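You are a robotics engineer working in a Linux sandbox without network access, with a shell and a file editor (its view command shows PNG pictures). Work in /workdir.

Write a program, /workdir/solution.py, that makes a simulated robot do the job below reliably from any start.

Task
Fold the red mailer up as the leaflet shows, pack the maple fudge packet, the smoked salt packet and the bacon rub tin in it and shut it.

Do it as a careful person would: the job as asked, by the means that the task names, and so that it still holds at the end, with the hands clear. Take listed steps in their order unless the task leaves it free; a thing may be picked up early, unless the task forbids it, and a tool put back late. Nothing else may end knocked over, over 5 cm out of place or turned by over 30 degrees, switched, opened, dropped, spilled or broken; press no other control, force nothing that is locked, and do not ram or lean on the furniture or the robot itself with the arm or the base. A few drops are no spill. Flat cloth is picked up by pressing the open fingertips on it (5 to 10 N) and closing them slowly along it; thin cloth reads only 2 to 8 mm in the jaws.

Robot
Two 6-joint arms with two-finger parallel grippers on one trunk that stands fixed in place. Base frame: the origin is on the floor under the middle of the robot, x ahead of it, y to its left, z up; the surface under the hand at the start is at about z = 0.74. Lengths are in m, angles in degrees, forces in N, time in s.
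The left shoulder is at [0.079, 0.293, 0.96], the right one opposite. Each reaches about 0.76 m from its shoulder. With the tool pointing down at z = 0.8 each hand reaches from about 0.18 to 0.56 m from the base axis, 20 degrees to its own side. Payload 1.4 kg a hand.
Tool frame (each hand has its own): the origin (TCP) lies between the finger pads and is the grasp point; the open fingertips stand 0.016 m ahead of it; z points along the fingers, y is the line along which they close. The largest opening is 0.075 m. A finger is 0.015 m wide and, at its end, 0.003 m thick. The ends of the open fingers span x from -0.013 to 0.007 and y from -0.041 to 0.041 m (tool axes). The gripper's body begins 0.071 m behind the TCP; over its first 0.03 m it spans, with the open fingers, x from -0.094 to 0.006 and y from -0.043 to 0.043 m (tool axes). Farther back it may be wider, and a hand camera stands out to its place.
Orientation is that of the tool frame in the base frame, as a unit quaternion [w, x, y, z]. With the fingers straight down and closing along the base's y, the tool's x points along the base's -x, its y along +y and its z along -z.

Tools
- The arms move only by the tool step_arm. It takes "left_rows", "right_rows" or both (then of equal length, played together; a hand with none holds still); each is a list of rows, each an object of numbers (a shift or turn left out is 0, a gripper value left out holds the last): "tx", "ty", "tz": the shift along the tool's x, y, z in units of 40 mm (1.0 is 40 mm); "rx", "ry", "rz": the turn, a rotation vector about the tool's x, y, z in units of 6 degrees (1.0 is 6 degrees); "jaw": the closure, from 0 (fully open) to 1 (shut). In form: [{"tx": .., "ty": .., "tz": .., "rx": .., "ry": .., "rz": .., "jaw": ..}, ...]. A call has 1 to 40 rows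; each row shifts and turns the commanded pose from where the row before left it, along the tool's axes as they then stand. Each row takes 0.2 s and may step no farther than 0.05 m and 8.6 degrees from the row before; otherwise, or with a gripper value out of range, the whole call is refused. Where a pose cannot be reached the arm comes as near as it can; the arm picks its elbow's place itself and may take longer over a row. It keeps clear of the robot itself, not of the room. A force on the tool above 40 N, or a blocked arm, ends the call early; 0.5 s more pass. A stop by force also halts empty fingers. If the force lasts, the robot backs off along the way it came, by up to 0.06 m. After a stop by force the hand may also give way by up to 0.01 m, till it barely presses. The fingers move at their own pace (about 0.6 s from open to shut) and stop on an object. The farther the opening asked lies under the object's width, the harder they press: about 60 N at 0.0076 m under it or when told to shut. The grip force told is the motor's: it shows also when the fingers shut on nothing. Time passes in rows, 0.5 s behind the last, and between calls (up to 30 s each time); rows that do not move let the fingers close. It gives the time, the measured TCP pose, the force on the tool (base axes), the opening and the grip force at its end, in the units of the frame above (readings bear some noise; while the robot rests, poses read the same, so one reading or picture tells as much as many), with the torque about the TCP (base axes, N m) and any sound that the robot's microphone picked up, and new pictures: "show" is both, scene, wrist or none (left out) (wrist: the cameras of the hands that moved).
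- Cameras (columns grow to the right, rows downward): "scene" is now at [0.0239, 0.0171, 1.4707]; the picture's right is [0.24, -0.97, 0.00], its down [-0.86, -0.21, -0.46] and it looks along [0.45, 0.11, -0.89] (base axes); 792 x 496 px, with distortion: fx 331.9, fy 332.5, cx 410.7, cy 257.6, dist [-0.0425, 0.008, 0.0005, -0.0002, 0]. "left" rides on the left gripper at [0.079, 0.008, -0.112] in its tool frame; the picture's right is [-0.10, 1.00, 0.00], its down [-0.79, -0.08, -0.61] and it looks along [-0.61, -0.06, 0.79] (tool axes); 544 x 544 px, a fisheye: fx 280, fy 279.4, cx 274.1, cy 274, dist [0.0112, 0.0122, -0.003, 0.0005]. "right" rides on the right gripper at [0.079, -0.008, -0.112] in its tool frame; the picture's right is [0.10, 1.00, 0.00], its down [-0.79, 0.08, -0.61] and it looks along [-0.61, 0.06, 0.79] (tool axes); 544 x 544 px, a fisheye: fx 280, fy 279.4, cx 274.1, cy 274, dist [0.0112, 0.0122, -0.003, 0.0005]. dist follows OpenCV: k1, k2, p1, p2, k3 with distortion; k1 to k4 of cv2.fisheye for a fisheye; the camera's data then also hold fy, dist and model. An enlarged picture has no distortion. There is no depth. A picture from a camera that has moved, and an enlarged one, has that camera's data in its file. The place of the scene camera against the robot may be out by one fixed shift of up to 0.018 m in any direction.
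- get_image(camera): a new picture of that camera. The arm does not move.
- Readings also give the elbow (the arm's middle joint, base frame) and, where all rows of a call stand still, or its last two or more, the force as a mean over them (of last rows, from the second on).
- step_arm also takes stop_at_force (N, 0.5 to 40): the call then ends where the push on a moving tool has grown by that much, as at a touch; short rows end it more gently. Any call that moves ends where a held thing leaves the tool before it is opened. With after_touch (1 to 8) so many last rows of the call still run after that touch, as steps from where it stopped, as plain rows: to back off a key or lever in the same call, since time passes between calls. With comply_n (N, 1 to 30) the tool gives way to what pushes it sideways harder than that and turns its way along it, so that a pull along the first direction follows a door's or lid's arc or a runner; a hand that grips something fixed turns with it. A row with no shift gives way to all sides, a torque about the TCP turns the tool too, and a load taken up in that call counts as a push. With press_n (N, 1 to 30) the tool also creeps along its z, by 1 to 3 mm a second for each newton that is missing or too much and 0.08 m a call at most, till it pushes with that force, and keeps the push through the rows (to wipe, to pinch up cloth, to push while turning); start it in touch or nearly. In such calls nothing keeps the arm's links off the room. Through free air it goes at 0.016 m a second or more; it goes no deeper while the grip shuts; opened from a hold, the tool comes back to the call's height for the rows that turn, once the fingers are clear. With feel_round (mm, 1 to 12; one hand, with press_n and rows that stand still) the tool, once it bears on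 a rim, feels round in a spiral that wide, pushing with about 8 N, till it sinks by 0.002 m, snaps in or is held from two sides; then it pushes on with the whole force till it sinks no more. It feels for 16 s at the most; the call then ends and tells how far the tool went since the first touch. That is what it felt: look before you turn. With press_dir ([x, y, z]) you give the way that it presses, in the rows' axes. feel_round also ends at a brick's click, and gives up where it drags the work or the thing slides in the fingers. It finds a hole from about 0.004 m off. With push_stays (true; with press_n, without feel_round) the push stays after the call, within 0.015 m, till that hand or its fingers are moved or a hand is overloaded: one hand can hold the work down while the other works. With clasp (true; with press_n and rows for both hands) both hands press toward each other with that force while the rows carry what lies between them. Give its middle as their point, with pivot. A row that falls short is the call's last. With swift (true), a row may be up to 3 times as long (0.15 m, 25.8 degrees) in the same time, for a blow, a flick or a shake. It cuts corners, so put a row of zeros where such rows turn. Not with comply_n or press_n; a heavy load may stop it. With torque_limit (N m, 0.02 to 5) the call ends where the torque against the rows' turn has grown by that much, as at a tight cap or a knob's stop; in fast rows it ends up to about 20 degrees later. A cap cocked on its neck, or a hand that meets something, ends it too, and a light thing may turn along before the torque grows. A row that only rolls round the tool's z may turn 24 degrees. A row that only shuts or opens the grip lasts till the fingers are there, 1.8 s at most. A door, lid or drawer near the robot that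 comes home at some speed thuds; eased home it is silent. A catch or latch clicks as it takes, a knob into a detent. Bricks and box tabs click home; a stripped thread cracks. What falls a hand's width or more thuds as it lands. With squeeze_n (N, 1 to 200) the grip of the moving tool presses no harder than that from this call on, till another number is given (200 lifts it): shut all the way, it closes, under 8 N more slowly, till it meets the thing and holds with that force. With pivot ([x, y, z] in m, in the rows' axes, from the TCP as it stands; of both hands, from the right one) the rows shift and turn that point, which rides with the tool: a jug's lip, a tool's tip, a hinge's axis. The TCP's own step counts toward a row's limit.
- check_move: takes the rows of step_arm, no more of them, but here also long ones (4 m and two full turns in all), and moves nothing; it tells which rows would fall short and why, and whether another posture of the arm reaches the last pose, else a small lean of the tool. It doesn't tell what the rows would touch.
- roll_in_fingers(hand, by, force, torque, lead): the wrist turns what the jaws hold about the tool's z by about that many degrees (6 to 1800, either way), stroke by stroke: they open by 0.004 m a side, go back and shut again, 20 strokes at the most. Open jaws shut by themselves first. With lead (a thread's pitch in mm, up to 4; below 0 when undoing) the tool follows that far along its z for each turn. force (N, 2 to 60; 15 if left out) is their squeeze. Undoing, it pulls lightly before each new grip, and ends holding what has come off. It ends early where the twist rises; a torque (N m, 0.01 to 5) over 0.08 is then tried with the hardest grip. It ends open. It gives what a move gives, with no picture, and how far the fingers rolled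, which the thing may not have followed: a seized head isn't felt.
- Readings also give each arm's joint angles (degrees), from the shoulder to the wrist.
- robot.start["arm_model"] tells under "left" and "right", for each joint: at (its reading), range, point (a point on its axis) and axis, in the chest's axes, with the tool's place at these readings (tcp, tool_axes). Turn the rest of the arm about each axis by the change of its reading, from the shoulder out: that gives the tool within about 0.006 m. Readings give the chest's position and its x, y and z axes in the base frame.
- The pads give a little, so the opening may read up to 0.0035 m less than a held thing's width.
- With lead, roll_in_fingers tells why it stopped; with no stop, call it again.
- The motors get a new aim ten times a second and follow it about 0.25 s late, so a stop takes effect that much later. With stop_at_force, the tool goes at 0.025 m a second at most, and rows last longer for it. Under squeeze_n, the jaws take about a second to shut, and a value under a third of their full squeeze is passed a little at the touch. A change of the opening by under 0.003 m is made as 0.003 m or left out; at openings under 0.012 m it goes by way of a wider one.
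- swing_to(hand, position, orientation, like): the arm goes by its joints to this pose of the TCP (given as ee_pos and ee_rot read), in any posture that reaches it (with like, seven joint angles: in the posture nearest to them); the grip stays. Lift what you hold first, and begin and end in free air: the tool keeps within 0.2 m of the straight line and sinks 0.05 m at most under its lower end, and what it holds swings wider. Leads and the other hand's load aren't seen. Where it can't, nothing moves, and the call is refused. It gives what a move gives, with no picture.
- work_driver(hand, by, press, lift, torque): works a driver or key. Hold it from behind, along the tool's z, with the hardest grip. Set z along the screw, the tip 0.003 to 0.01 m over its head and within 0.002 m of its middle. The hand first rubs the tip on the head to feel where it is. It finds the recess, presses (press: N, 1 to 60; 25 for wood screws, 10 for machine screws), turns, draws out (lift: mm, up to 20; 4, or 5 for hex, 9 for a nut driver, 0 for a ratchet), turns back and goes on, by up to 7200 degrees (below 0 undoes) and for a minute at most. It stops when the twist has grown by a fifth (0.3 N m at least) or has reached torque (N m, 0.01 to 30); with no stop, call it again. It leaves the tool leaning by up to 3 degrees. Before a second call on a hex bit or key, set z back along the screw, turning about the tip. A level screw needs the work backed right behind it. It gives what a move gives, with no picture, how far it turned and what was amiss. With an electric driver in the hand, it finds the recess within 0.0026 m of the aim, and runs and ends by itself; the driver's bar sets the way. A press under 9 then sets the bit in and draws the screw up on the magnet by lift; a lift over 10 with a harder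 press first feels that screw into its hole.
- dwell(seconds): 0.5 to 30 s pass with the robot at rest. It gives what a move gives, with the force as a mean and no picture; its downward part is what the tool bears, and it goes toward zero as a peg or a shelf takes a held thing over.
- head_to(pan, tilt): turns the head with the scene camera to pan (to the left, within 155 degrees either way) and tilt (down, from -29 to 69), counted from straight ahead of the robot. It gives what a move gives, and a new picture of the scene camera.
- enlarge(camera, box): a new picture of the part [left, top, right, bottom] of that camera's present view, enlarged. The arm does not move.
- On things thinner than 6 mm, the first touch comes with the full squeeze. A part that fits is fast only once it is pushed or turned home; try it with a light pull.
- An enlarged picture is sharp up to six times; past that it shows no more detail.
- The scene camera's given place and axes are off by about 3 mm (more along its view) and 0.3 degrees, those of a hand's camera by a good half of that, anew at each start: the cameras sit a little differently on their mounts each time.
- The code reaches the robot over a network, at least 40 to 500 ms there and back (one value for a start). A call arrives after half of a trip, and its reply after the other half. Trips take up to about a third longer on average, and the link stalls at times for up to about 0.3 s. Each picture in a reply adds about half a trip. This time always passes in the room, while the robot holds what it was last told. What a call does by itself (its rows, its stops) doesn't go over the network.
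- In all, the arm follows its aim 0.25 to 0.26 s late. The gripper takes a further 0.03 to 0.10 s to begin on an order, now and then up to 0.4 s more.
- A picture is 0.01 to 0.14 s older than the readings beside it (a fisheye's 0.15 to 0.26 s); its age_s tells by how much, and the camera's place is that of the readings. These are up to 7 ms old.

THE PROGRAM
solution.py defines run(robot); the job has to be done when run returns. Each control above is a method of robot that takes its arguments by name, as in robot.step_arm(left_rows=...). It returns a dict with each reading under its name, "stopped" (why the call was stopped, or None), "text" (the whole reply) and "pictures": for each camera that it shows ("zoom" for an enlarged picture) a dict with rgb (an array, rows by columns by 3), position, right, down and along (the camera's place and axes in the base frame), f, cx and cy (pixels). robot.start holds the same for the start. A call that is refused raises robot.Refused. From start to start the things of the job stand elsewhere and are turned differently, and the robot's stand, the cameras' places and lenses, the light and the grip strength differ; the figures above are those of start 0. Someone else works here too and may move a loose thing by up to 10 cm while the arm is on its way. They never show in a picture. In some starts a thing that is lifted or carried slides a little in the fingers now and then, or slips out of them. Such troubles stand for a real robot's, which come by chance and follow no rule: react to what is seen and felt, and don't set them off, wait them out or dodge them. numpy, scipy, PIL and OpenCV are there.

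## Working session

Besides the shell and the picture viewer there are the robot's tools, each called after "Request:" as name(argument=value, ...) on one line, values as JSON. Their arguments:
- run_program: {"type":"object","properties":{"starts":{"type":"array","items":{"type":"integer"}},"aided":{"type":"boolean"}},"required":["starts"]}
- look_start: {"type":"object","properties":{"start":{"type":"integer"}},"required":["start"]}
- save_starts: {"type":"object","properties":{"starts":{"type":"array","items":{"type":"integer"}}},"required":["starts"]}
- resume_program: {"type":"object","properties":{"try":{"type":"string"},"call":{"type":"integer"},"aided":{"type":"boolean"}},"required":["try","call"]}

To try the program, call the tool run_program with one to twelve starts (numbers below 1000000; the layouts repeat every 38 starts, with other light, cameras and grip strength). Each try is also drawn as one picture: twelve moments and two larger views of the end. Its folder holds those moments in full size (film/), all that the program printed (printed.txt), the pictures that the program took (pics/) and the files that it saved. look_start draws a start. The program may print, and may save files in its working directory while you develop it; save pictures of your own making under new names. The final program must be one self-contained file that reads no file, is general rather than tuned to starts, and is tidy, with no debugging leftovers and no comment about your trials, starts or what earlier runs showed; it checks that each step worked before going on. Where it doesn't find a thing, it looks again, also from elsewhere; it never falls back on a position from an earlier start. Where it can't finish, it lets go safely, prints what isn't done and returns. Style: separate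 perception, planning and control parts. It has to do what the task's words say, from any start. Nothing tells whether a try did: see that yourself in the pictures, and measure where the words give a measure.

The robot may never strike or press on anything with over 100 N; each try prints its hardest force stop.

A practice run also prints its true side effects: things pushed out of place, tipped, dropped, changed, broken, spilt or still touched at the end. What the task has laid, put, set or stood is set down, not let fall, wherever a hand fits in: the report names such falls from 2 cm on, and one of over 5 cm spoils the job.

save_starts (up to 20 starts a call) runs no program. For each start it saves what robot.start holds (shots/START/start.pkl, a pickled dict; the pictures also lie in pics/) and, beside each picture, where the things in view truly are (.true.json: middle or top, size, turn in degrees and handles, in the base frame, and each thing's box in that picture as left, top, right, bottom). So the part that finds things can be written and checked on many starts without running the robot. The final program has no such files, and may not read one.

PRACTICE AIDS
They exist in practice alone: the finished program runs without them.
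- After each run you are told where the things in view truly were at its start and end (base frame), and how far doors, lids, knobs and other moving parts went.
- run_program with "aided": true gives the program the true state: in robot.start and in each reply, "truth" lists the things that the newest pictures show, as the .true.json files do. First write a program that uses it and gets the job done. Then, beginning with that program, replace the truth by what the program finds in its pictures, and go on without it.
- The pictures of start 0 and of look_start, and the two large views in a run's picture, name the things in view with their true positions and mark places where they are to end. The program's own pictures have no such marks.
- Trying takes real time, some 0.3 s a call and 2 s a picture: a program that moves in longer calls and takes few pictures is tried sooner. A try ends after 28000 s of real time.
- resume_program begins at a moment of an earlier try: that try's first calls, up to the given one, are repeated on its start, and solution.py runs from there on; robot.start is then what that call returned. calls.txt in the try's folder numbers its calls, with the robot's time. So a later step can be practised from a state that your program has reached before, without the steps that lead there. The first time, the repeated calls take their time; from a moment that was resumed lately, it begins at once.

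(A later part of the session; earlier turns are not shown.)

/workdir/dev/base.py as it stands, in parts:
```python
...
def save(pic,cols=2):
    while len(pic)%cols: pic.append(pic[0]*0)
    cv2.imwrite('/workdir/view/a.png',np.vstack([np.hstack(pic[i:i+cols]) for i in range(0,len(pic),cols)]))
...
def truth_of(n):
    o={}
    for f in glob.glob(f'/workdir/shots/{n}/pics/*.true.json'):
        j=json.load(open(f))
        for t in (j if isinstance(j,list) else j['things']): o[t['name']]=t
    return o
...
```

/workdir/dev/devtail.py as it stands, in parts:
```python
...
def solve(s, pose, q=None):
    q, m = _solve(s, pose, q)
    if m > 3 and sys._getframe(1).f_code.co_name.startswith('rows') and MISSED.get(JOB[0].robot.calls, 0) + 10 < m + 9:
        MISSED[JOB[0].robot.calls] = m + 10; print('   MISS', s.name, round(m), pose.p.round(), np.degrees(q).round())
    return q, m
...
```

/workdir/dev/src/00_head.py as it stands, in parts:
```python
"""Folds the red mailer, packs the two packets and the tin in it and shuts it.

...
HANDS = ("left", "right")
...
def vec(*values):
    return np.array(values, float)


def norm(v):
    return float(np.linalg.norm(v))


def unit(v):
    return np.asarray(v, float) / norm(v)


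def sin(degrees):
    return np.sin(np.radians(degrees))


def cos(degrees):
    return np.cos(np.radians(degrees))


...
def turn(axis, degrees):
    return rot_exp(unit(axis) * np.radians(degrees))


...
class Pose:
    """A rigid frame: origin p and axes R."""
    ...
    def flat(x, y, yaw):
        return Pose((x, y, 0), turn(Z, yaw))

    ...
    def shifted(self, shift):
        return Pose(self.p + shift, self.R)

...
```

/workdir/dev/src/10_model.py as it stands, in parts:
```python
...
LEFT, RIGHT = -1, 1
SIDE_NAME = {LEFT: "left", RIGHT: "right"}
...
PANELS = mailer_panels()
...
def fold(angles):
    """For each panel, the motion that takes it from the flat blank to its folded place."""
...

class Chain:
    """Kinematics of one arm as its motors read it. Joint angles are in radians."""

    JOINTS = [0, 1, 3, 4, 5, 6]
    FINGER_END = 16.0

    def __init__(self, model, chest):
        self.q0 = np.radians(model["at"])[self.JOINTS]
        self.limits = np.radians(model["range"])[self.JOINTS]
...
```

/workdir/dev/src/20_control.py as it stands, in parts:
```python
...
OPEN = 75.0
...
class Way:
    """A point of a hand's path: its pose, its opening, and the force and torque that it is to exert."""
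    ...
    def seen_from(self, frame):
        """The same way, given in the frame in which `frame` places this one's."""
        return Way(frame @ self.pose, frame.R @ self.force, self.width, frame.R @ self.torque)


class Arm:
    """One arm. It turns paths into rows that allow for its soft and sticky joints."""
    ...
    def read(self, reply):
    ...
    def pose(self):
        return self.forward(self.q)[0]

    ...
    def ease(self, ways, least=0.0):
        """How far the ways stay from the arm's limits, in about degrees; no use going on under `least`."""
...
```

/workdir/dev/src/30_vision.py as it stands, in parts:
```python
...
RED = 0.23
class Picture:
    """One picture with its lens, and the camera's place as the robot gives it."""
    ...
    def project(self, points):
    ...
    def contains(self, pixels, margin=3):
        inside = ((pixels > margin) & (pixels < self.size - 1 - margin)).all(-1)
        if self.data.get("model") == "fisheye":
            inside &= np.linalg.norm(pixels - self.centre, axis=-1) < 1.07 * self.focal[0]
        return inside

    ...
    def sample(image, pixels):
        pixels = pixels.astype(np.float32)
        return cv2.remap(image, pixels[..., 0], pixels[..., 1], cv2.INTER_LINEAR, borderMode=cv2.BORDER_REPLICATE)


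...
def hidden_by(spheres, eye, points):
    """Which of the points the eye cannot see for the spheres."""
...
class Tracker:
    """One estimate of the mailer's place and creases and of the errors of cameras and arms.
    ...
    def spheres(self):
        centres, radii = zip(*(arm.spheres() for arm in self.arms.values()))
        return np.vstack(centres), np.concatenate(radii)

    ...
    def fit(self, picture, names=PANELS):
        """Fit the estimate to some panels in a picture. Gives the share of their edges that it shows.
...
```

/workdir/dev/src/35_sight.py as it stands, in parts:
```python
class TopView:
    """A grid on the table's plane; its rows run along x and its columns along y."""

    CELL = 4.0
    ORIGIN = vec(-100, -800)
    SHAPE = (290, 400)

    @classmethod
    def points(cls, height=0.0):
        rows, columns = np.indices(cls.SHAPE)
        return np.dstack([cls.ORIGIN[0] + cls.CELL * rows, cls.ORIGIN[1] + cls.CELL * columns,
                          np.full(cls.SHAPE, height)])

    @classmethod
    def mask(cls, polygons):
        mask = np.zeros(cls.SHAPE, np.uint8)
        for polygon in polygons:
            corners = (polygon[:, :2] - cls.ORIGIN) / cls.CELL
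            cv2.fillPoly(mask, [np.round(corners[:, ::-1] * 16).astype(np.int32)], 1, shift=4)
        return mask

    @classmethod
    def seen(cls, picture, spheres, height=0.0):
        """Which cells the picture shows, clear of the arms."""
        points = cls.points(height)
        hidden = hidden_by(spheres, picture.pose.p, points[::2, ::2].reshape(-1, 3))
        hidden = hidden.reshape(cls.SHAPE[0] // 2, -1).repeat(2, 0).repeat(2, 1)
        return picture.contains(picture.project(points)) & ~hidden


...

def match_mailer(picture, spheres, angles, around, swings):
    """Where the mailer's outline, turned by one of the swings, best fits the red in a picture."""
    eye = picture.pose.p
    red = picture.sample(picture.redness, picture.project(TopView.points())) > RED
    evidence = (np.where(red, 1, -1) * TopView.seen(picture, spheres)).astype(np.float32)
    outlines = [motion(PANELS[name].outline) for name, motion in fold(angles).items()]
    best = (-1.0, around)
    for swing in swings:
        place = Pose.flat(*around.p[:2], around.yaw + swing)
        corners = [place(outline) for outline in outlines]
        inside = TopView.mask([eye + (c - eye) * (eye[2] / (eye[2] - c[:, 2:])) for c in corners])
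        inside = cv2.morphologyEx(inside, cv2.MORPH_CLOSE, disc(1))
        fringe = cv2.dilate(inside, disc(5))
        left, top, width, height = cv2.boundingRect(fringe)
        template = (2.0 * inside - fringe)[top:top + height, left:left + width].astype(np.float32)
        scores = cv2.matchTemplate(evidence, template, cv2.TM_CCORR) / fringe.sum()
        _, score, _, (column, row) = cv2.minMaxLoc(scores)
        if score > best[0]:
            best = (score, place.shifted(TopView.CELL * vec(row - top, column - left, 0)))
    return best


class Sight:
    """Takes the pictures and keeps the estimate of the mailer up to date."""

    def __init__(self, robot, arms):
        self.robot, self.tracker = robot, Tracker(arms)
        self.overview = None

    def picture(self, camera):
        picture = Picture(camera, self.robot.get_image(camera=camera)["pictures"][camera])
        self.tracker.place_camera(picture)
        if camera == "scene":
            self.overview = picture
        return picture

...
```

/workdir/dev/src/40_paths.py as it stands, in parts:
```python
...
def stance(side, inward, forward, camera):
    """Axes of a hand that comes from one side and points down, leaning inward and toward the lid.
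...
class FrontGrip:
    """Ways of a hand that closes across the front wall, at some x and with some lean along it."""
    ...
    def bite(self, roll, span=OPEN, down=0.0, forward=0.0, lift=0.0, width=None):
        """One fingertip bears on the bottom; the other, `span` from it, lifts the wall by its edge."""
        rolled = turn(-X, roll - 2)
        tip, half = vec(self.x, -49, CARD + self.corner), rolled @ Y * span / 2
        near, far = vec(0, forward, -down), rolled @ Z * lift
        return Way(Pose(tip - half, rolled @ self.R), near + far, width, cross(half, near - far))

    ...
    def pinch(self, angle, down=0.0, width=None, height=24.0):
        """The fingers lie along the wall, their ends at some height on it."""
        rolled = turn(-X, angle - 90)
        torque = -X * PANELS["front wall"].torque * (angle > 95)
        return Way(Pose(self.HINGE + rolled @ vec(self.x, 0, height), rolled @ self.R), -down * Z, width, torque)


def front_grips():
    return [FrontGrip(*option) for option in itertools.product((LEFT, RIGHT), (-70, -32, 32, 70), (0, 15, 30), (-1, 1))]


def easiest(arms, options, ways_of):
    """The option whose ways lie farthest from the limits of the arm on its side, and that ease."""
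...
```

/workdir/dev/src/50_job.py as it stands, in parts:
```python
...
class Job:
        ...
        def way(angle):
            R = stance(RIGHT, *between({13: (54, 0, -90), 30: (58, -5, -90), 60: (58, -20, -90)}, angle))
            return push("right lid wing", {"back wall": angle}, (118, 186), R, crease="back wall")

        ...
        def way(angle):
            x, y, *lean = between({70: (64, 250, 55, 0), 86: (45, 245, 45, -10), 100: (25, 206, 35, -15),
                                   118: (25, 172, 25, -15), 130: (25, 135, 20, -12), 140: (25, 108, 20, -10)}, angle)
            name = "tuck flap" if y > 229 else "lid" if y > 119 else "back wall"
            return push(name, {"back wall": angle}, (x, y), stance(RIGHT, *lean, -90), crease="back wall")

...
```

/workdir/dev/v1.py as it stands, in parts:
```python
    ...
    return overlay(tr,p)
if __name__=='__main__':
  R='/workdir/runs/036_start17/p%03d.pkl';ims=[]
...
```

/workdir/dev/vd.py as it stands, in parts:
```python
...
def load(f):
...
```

View /workdir/view/a.png

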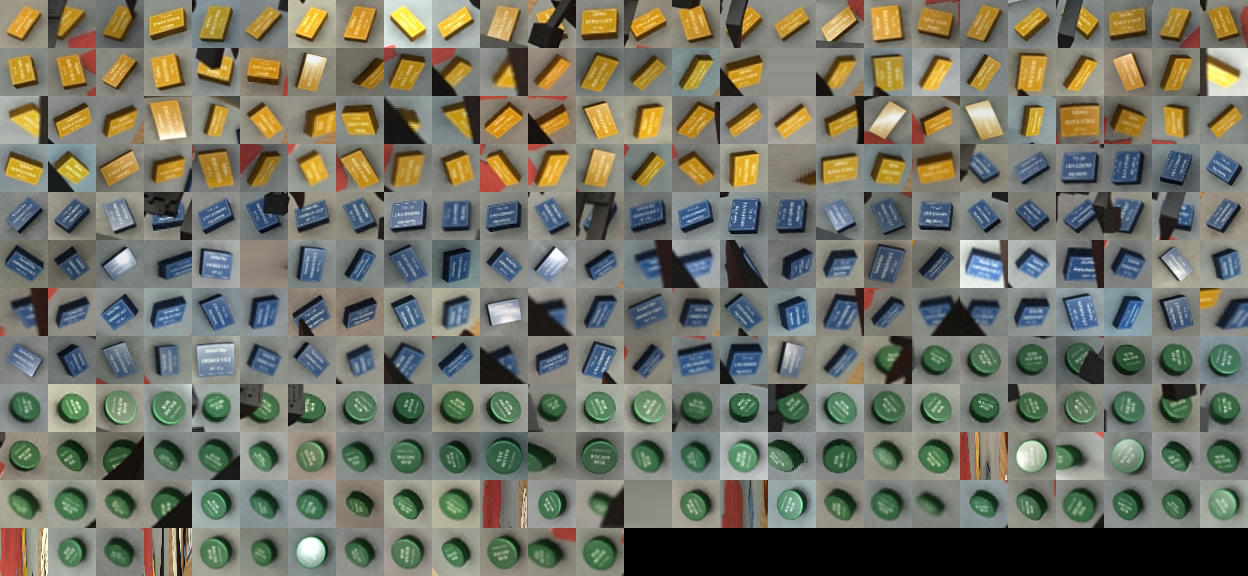

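```bash
cd /workdir/dev; python - <<'E'
p='src/10_model.py';s=open(p).read()
s=s.replace('''class Chain:''','''class Item:
    """A thing to be packed. Its frame lies under its middle, with x along its length."""

    HEIGHT = 18.0

    def __init__(self, name, length, width, tint):
        self.name, self.length, self.width, self.tint = name, length, width, vec(*tint)
        self.round = length == width
        if self.round:
            corners = [(cos(angle), sin(angle), 0) for angle in range(0, 360, 15)]
        else:
            corners = [(1, 1, 0), (-1, 1, 0), (-1, -1, 0), (1, -1, 0)]
        self.outline = np.array(corners) * vec(length / 2, width / 2, 0)


FUDGE = Item("maple fudge packet", 78, 40, (0.3, -1.5))
SALT = Item("smoked salt packet", 66, 40, (-0.45, 0.45))
TIN = Item("bacon rub tin", 49, 49, (-0.6, -0.35))
ITEMS = (FUDGE, SALT, TIN)


class Chain:''');open(p,'w').write(s)

p='src/35_sight.py';s=open(p).read()
a=s.index('class TopView');b=s.index('def match_mailer')
s=s[:a]+'''class Grid:
    """Square cells on a level plane; the rows run along x and the columns along y."""

    def __init__(self, origin, shape, cell, height=0.0):
        self.origin, self.shape, self.cell, self.height = np.asarray(origin, float), shape, cell, height
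        rows, columns = np.indices(shape)
        self.points = np.dstack([origin[0] + cell * rows, origin[1] + cell * columns, np.full(shape, height)])

    def cells(self, points):
        """The rows and columns of the cells nearest to these points."""
        index = np.round((points[..., :2] - self.origin) / self.cell).astype(int)
        return tuple(np.moveaxis(np.clip(index, 0, np.array(self.shape) - 1), -1, 0))

    def mask(self, polygons):
        mask = np.zeros(self.shape, np.uint8)
        for polygon in polygons:
            corners = (polygon[:, :2] - self.origin) / self.cell
            cv2.fillPoly(mask, [np.round(corners[:, ::-1] * 16).astype(np.int32)], 1, shift=4)
        return mask

    def shadow(self, eye, points):
        """Where the eye sees these points on the plane."""
        return eye + (points - eye) * ((eye[2] - self.height) / (eye[2] - points[:, 2:]))

    def view(self, picture, image):
        return picture.sample(image, picture.project(self.points))

    def seen(self, picture, spheres):
        """Which cells the picture shows, clear of the arms."""
        hidden = hidden_by(spheres, picture.pose.p, self.points[::2, ::2].reshape(-1, 3))
        hidden = hidden.reshape(self.shape[0] // 2, -1).repeat(2, 0).repeat(2, 1)
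        return picture.contains(picture.project(self.points)) & ~hidden

    def distances(self, mask):
        """How far each cell lies from the mask."""
        return cv2.distanceTransform((mask == 0).astype(np.uint8), cv2.DIST_L2, 5) * self.cell


BENCH = Grid((-100, -800), (290, 400), 4.0)


def disc(radius):
    return cv2.getStructuringElement(cv2.MORPH_ELLIPSE, (2 * radius + 1, 2 * radius + 1))


def convex(points):
    """The corners of the convex hull of these points, going by x and y."""
    return points[cv2.convexHull(points[:, :2].astype(np.float32), returnPoints=False)[:, 0]]


def mailer_mask(grid, eye, place, angles):
    """The cells that the mailer hides from the eye."""
    outlines = [(place @ motion)(PANELS[name].outline) for name, motion in fold(angles).items()]
    return cv2.morphologyEx(grid.mask([grid.shadow(eye, outline) for outline in outlines]), cv2.MORPH_CLOSE, disc(1))


def item_mask(grid, eye, item, place):
    """The cells that an item hides from the eye."""
    corners = place(np.vstack([item.outline, item.outline + Item.HEIGHT * Z]))
    return grid.mask([convex(grid.shadow(eye, corners))])


def match_mailer(picture, spheres, angles, around, swings, radius):
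    """Where the mailer's outline, turned by one of the swings, best fits the red in a picture."""
    evidence = np.where(BENCH.view(picture, picture.redness) > RED, 1, -1) * BENCH.seen(picture, spheres)
    best = (-1.0, around)
    for swing in swings:
        place = Pose.flat(*around.p[:2], around.yaw + swing)
        inside = mailer_mask(BENCH, picture.pose.p, place, angles)
        fringe = cv2.dilate(inside, disc(5))
        left, top, width, height = cv2.boundingRect(fringe)
        template = (2.0 * inside - fringe)[top:top + height, left:left + width]
        scores = cv2.matchTemplate(evidence.astype(np.float32), template.astype(np.float32), cv2.TM_CCORR) / fringe.sum()
        rows, columns = np.indices(scores.shape)
        scores[np.hypot(rows - top, columns - left) * BENCH.cell > radius] = -1
        _, score, _, (column, row) = cv2.minMaxLoc(scores)
        if score > best[0]:
            best = (score, place.shifted(BENCH.cell * vec(row - top, column - left, 0)))
    return best


def tints(colours):
    """The red and the blue of colours against their green, as logarithms."""
    logs = np.log(colours + 10)
    return logs[..., [0, 2]] - logs[..., [1]]


def table_tint(colours):
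    """The tint that this light and camera give to the grey of the table."""
    tint = tints(colours[colours.sum(-1) > 150])
    return np.median(tint[np.linalg.norm(tint, axis=-1) < 0.35], 0)


def item_evidence(colours, grey, item):
    """From 0 to 1, how far each colour leans from grey toward the item's."""
    tint = tints(colours) - grey
    along = tint @ unit(item.tint)
    match = np.clip((along / (np.linalg.norm(tint, axis=-1) + 1e-6) - 0.8) / 0.1, 0, 1)
    return (match * np.clip((along - 0.05) / (0.3 * norm(item.tint)), 0, 1)).astype(np.float32)


def spot_item(picture, spheres, item, region):
    """The point of a region that looks most like the item, and how much so."""
    colours, seen = BENCH.view(picture, picture.rgb), BENCH.seen(picture, spheres)
    evidence = item_evidence(colours, table_tint(colours[seen & region]), item) * seen
    ring = disc(17).astype(np.float32)
    ring[3:-3, 3:-3] -= disc(14)
    score = cv2.blur(evidence, (9, 9)) - 2 * cv2.filter2D(evidence, -1, ring / ring.sum())
    _, best, _, (column, row) = cv2.minMaxLoc(cv2.blur(score, (3, 3)) * region)
    point, eye = BENCH.points[row, column], picture.pose.p
    return point + (eye - point) * vec(1, 1, 0) * Item.HEIGHT / 2 / eye[2], best


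def fit_item(picture, spheres, item, near, grey=None, radius=24):
    """The item's place within a radius of a point, from its tint and the rim of its top, and how well that fits."""
    half = 52 + radius
    grid = Grid(near[:2] - half, (2 * half, 2 * half), 1.0, near[2] + Item.HEIGHT)
    colours, seen = grid.view(picture, picture.rgb), grid.seen(picture, spheres)
    if seen.mean() < 0.2:
        return Pose(near), 0.0
    evidence = (2 * item_evidence(colours, table_tint(colours[seen]) if grey is None else grey, item) - 0.6) * seen
    logs = cv2.GaussianBlur(np.log(colours + 20), (0, 0), 1.0)
    contrast = np.sqrt((np.array(np.gradient(logs, axis=(0, 1))) ** 2).sum((0, 3)))
    contrast = np.tanh(contrast / 0.15) * seen

    def best_of(yaws):
        fits = []
        for yaw in yaws:
            place, core = Pose(near, turn(Z, yaw)), np.s_[radius:-radius, radius:-radius]
            body, top = item_mask(grid, picture.pose.p, item, place), grid.mask([place(item.outline)])
            rim = cv2.morphologyEx(top, cv2.MORPH_GRADIENT, disc(1))
            layers = (evidence, (2.0 * body - cv2.dilate(body, disc(4))) / body.sum()), (contrast, rim / rim.sum())
            scores = sum(cv2.matchTemplate(image.astype(np.float32), template[core].astype(np.float32), cv2.TM_CCORR)
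                         for image, template in layers)
            _, score, _, (column, row) = cv2.minMaxLoc(scores)
            fits.append((score, place.shifted(vec(row - radius, column - radius, 0))))
        return max(fits, key=lambda fit: fit[0])

    score, place = best_of([0] if item.round else range(0, 180, 8))
    if not item.round:
        score, place = best_of(place.yaw + np.arange(-6, 6.1, 1.5))
    return place, score


class Table:
    """Where the table is bare, where it ends and what else stands on it."""

    def __init__(self, picture, spheres, covered):
        """`covered` marks the cells that the mailer and the items hide."""
        colours, seen = BENCH.view(picture, picture.rgb), BENCH.seen(picture, spheres)
        logs = np.log(colours + 20)
        contrast = np.sqrt((np.array(np.gradient(logs, axis=(0, 1))) ** 2).sum((0, 3)))
        covered = cv2.dilate(covered, disc(3))
        shore = (cv2.dilate(covered, disc(7)) > covered) & seen
        grey = np.linalg.norm(tints(colours) - table_tint(colours[shore]), axis=2) < 0.16
        even = cv2.morphologyEx((seen & grey & (contrast < 0.09)).astype(np.uint8), cv2.MORPH_OPEN, disc(2))
        count, patches = cv2.connectedComponents(even, connectivity=4)
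        brightness, usual = logs.mean(2), np.median(logs.mean(2)[shore & (even > 0)])
        bare = np.zeros(BENCH.shape, np.uint8)
        for patch in (patches == label for label in range(1, count)):
            if (patch & shore).sum() > 30 and abs(np.median(brightness[patch & shore]) - usual) < 0.3:
                bare[patch] = 1
        self.bare = bare
        self.top = BENCH.mask([convex(BENCH.points[bare > 0])])
        clear = cv2.morphologyEx(bare | covered, cv2.MORPH_CLOSE, disc(3))
        self.things = cv2.morphologyEx(self.top & ~clear & seen, cv2.MORPH_OPEN, disc(5))


'''+s[s.index('class Sight:'):]
open(p,'w').write(s)
E
cat > c2.py <<'E'
exec(open('/workdir/dev/base.py').read())
import sys,time
ims=[];crops=[];REG=(BENCH.points[...,0]>150)&(BENCH.points[...,0]<850)&(np.abs(BENCH.points[...,1])<560)
for n in range(38):
    s=pickle.load(open(f'/workdir/shots/{n}/start.pkl','rb'));t=truth_of(n);arms={h:Arm(h,s) for h in HANDS};tr=Tracker(arms);sp=tr.spheres();o=f'{n}: '
    for cam in ('scene','left','right'):
        p=Picture(cam,s['pictures'][cam]);j=json.load(open(glob.glob(f'/workdir/shots/{n}/pics/*{cam}.true.json')[0]));j=j if isinstance(j,list) else j['things'];j={x['name']:x for x in j}
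        for it in ITEMS:
            th=t[it.name];true=vec(*th['centre'][:2],0)*1000
            vis=not hidden_by(sp,p.pose.p,true+np.array([[0,0,10.],[25,0,10],[-25,0,10],[0,25,10],[0,-25,10]])).any() and p.contains(p.project(true),15)
            if cam!='scene' and (norm(true-p.pose.p)>420 or not vis): continue
            q,sc=spot_item(p,sp,it,REG)
            pl,f=fit_item(p,sp,it,q)
            e=norm(pl.p-true);ey=0 if it.round else (pl.yaw-th['yaw']+90)%180-90
            if vis and (e>(22 if cam=='scene' else 45) or abs(ey)>6 or f<1.2 or sc<.5) or not vis and sc>.15 and e>40: o+=f' {cam} {it.name.split()[1]} vis{int(vis)} s{sc:.2f} f{f:.2f} e{e:.0f} y{ey:.0f} |'
            if vis and (f<1.7):
                px=p.project(pl(it.outline+18*Z));c=px.mean(0);r=np.abs(px-c).max()*1.5;M=np.array([[40/r,0,40-c[0]*40/r],[0,40/r,40-c[1]*40/r]])
                im=cv2.warpAffine(p.data['rgb'][...,::-1].copy(),M,(80,80));cv2.polylines(im,[(px@M[:,:2].T+M[:,2]).round().astype(np.int32)],True,(255,0,255));crops.append(im)
    if len(o)>5: print(o)
save(crops,14)
E
time OMP_NUM_THREADS=1 python c2.py
```

```text
1:  left salt vis1 s0.40 f0.79 e10 y0 |
2:  scene fudge vis0 s0.42 f0.39 e345 y14 |
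4:  scene fudge vis0 s0.25 f0.22 e233 y-4 |
6:  scene fudge vis0 s0.41 f0.67 e137 y-10 | left salt vis1 s0.61 f0.99 e4 y-1 |
10:  right rub vis1 s0.29 f0.86 e16 y0 |
14:  scene fudge vis0 s0.33 f0.29 e168 y-42 |
16:  scene fudge vis0 s0.30 f0.51 e359 y66 |
19:  left salt vis1 s0.19 f0.68 e13 y0 |
20:  scene fudge vis1 s0.99 f1.93 e22 y0 |
21:  left fudge vis1 s0.32 f0.36 e301 y72 |
22:  left fudge vis1 s0.55 f0.86 e21 y-1 |
28:  scene salt vis1 s0.64 f1.18 e12 y-1 |
29:  scene fudge vis0 s0.36 f0.55 e300 y-50 |
31:  scene fudge vis0 s0.49 f1.05 e287 y64 |
33:  right rub vis1 s0.26 f0.84 e10 y0 |
34:  scene fudge vis0 s0.31 f0.53 e463 y54 |
36:  scene fudge vis0 s0.46 f0.53 e202 y85 |
37:  left salt vis1 s0.67 f1.17 e15 y-2 |
real	0m23.567s
user	0m21.521s
sys	0m2.040s
```

View /workdir/view/a.png

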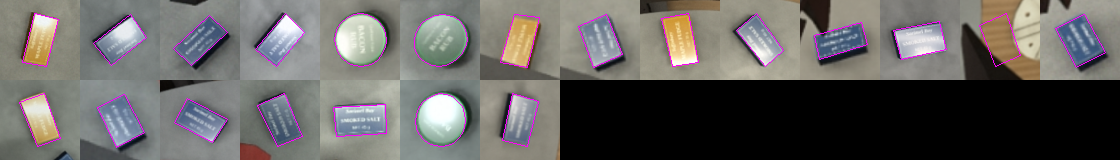

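```bash
cd /workdir/dev; python - <<'E'
p='src/35_sight.py';s=open(p).read()
s=s.replace('"""`covered` marks the cells that the mailer and the items hide."""','"""`covered` marks the cells that the mailer hides."""')
s=s.replace("self.things = cv2.morphologyEx(self.top & ~clear & seen, cv2.MORPH_OPEN, disc(5))","self.things = cv2.morphologyEx(self.top & ~clear & seen, cv2.MORPH_OPEN, disc(10))")
open(p,'w').write(s)
E
cat > c3.py <<'E'
exec(open('/workdir/dev/base.py').read())
import sys,time
def show(p,T,label):
    im=BENCH.view(p,p.data['rgb'])[...,::-1].copy()
    im[T.bare>0]=im[T.bare>0]*[.7,1,.7];im[T.things>0]=im[T.things>0]*.5+[127,0,0]
    im[cv2.morphologyEx(T.top,cv2.MORPH_GRADIENT,disc(1))>0]=(0,255,255)
    im=np.ascontiguousarray(im[::-1,::-1][10:240,30:370]);cv2.putText(im,label,(2,14),0,.5,(255,255,0),2);return cv2.resize(im,None,fx=.72,fy=.72,interpolation=cv2.INTER_AREA)
if __name__=='__main__':
  ims=[]
  for n in range(36):
    s=pickle.load(open(f'/workdir/shots/{n}/start.pkl','rb'));t=truth_of(n);arms={h:Arm(h,s) for h in HANDS};tr=Tracker(arms);sp=tr.spheres()
    p=Picture('scene',s['pictures']['scene']);m=t['red mailer'];P=Pose.flat(m['centre'][0]*1000,m['centre'][1]*1000,m['yaw'])
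    sc,P=match_mailer(p,sp,{},P,[0],40)
    ims.append(show(p,Table(p,sp,mailer_mask(BENCH,p.pose.p,P,{})),str(n)))
  save(ims,6)
E
time OMP_NUM_THREADS=1 python c3.py
```

```text
real	0m6.194s
user	0m5.435s
sys	0m0.859s
```

View /workdir/view/a.png

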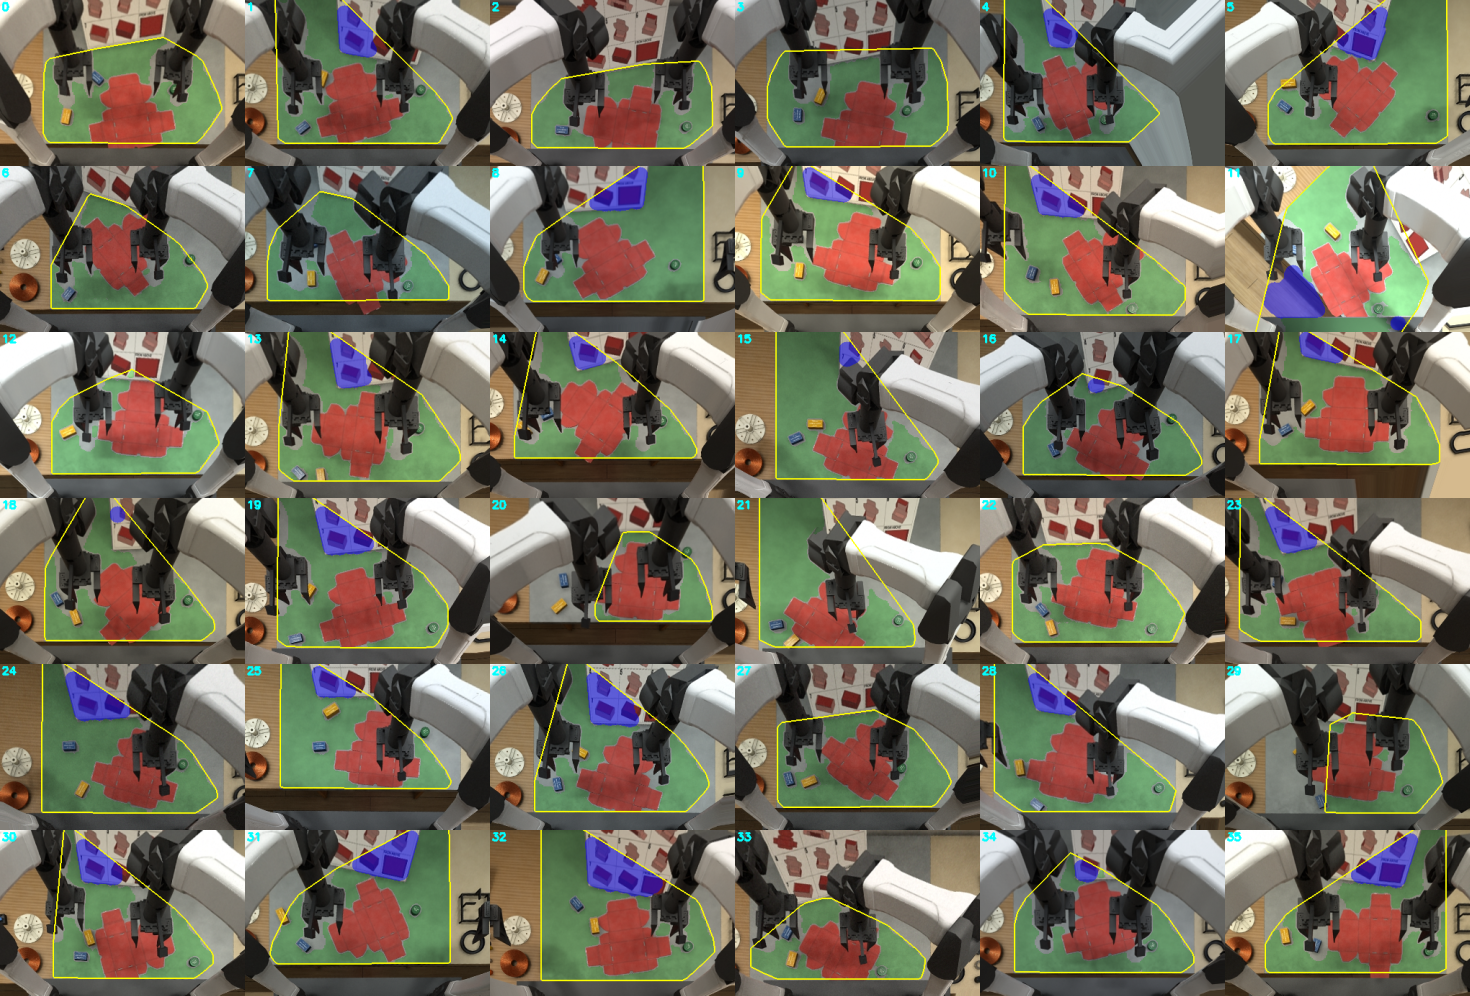

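```bash
cd /workdir/dev; cat > c4.py <<'E'
exec(open('/workdir/dev/base.py').read())
s=pickle.load(open('/workdir/shots/17/start.pkl','rb'));ov=pickle.load(open('/workdir/runs/046_start17/c_s_tuck.pkl','rb'))['overview'];p=Picture('scene',ov);ims=[]
for pos,st in (((290,400,210),(10,0,-60)),((250,470,230),(0,0,-60)),((230,500,260),(0,0,0)),((200,520,200),(-15,0,0)),((300,540,300),(0,0,0)),((300,520,200),(0,0,0))):
    sp=[];o=''
    for side in (LEFT,RIGHT):
        a=ARMS[SIDE_NAME[side]];w=Way(Pose((pos[0],-side*pos[1],pos[2]),turn(Z,-90)@stance(side,*st)));q,m=a.solve(w.pose);sp.append(a.spheres(q,75));o+=f' {a.ease([w],-99):.0f} {np.degrees(q).round()}'
    print(pos,st,o);sp=(np.vstack([x[0] for x in sp]),np.concatenate([x[1] for x in sp]))
    im=BENCH.view(p,ov['rgb'])[...,::-1].copy();im[~BENCH.seen(p,sp)]//=3
    for n in range(38):
        for it in ITEMS: r,c=BENCH.cells(np.array(truth_of(n)[it.name]['centre'])*1000);im[r-1:r+2,c-1:c+2]=(0,255,255)
    ims.append(np.ascontiguousarray(im[::-1,::-1][20:240]))
save(ims,3)
roll,down,forward=28,23,7
def bite_ease(place,grips):
    def ways_of(grip):
        ways = [grip.pinch(90 + roll, 6, 0, 35), grip.bite(0, OPEN, down, forward, width=OPEN),grip.bite(roll, 66, down, 2, 5.5, 66), grip.pinch(90, 0, OPEN, 90)]
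        return [way.seen_from(place) for way in ways]
    return easiest(ARMS,grips,ways_of)
o=''
for n in range(38):
    m=truth_of(n)['red mailer'];g,e=bite_ease(Pose.flat(m['centre'][0]*1000,m['centre'][1]*1000,m['yaw']),front_grips());o+=f'{n}:{e:.0f} '
print(o)
for dy in (-22,0):
  for xc in (300,320,340,370,400):
    g,e=bite_ease(Pose.flat(xc,0,-90+dy),front_grips());print(dy,xc,g.side,g.x,g.R[:,2],g.R[0,0].round(1),round(e),'main',round(bite_ease(Pose.flat(xc,0,-90+dy),[FrontGrip(RIGHT,32,32,RIGHT)])[1]))
E
OMP_NUM_THREADS=1 python c4.py
```

```text
(290, 400, 210) (10, 0, -60)  10 [-22.   5. 102.  76.  81. -53.] 10 [-22.   5. 102.  76.  81. -53.]
(250, 470, 230) (0, 0, -60)  9 [-33.  -0. 103.  77.  90. -63.] 9 [-33.  -0. 103.  77.  90. -63.]
(230, 500, 260) (0, 0, 0)  -582 [ -35.   -7.  104.   83.   96. -116.] -582 [ -35.   -7.  104.   83.   96. -116.]
(200, 520, 200) (-15, 0, 0)  -579 [ -34.  -16.  130.   60.  109. -116.] -579 [ -34.  -16.  130.   60.  109. -116.]
(300, 540, 300) (0, 0, 0)  -592 [ -35.    6.   83.   86.   95. -116.] -592 [ -35.    6.   83.   86.   95. -116.]
(300, 520, 200) (0, 0, 0)  -390 [ -33.    7.  103.   70.   94. -116.] -390 [ -33.    7.  103.   70.   94. -116.]
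0:6 1:28 2:17 3:-11 4:23 5:19 6:24 7:21 8:29 9:23 10:22 11:19 12:22 13:23 14:29 15:20 16:28 17:19 18:18 19:23 20:20 21:-1 22:23 23:15 24:28 25:22 26:16 27:29 28:19 29:23 30:22 31:29 32:20 33:17 34:23 35:29 36:26 37:19 
-22 300 1 -70 [-0.3  0.  -1. ] 1.0 11 main -12
-22 320 1 -70 [-0.3  0.  -1. ] 1.0 21 main -2
-22 340 1 -32 [-0.3  0.  -1. ] 1.0 24 main 7
-22 370 1 32 [-0.3  0.  -1. ] 1.0 27 main 12
-22 400 1 32 [-0.3  0.  -1. ] 1.0 29 main 15
0 300 1 -70 [-0.  0. -1.] 1.0 -4 main -4
0 320 1 70 [-0.  0. -1.] 1.0 6 main 2
0 340 1 -70 [-0.3  0.  -1. ] 1.0 16 main 5
0 370 -1 32 [ 0.5  0.  -0.9] -0.9 23 main 11
0 400 1 -32 [-0.5  0.  -0.9] 0.9 23 main 17
```

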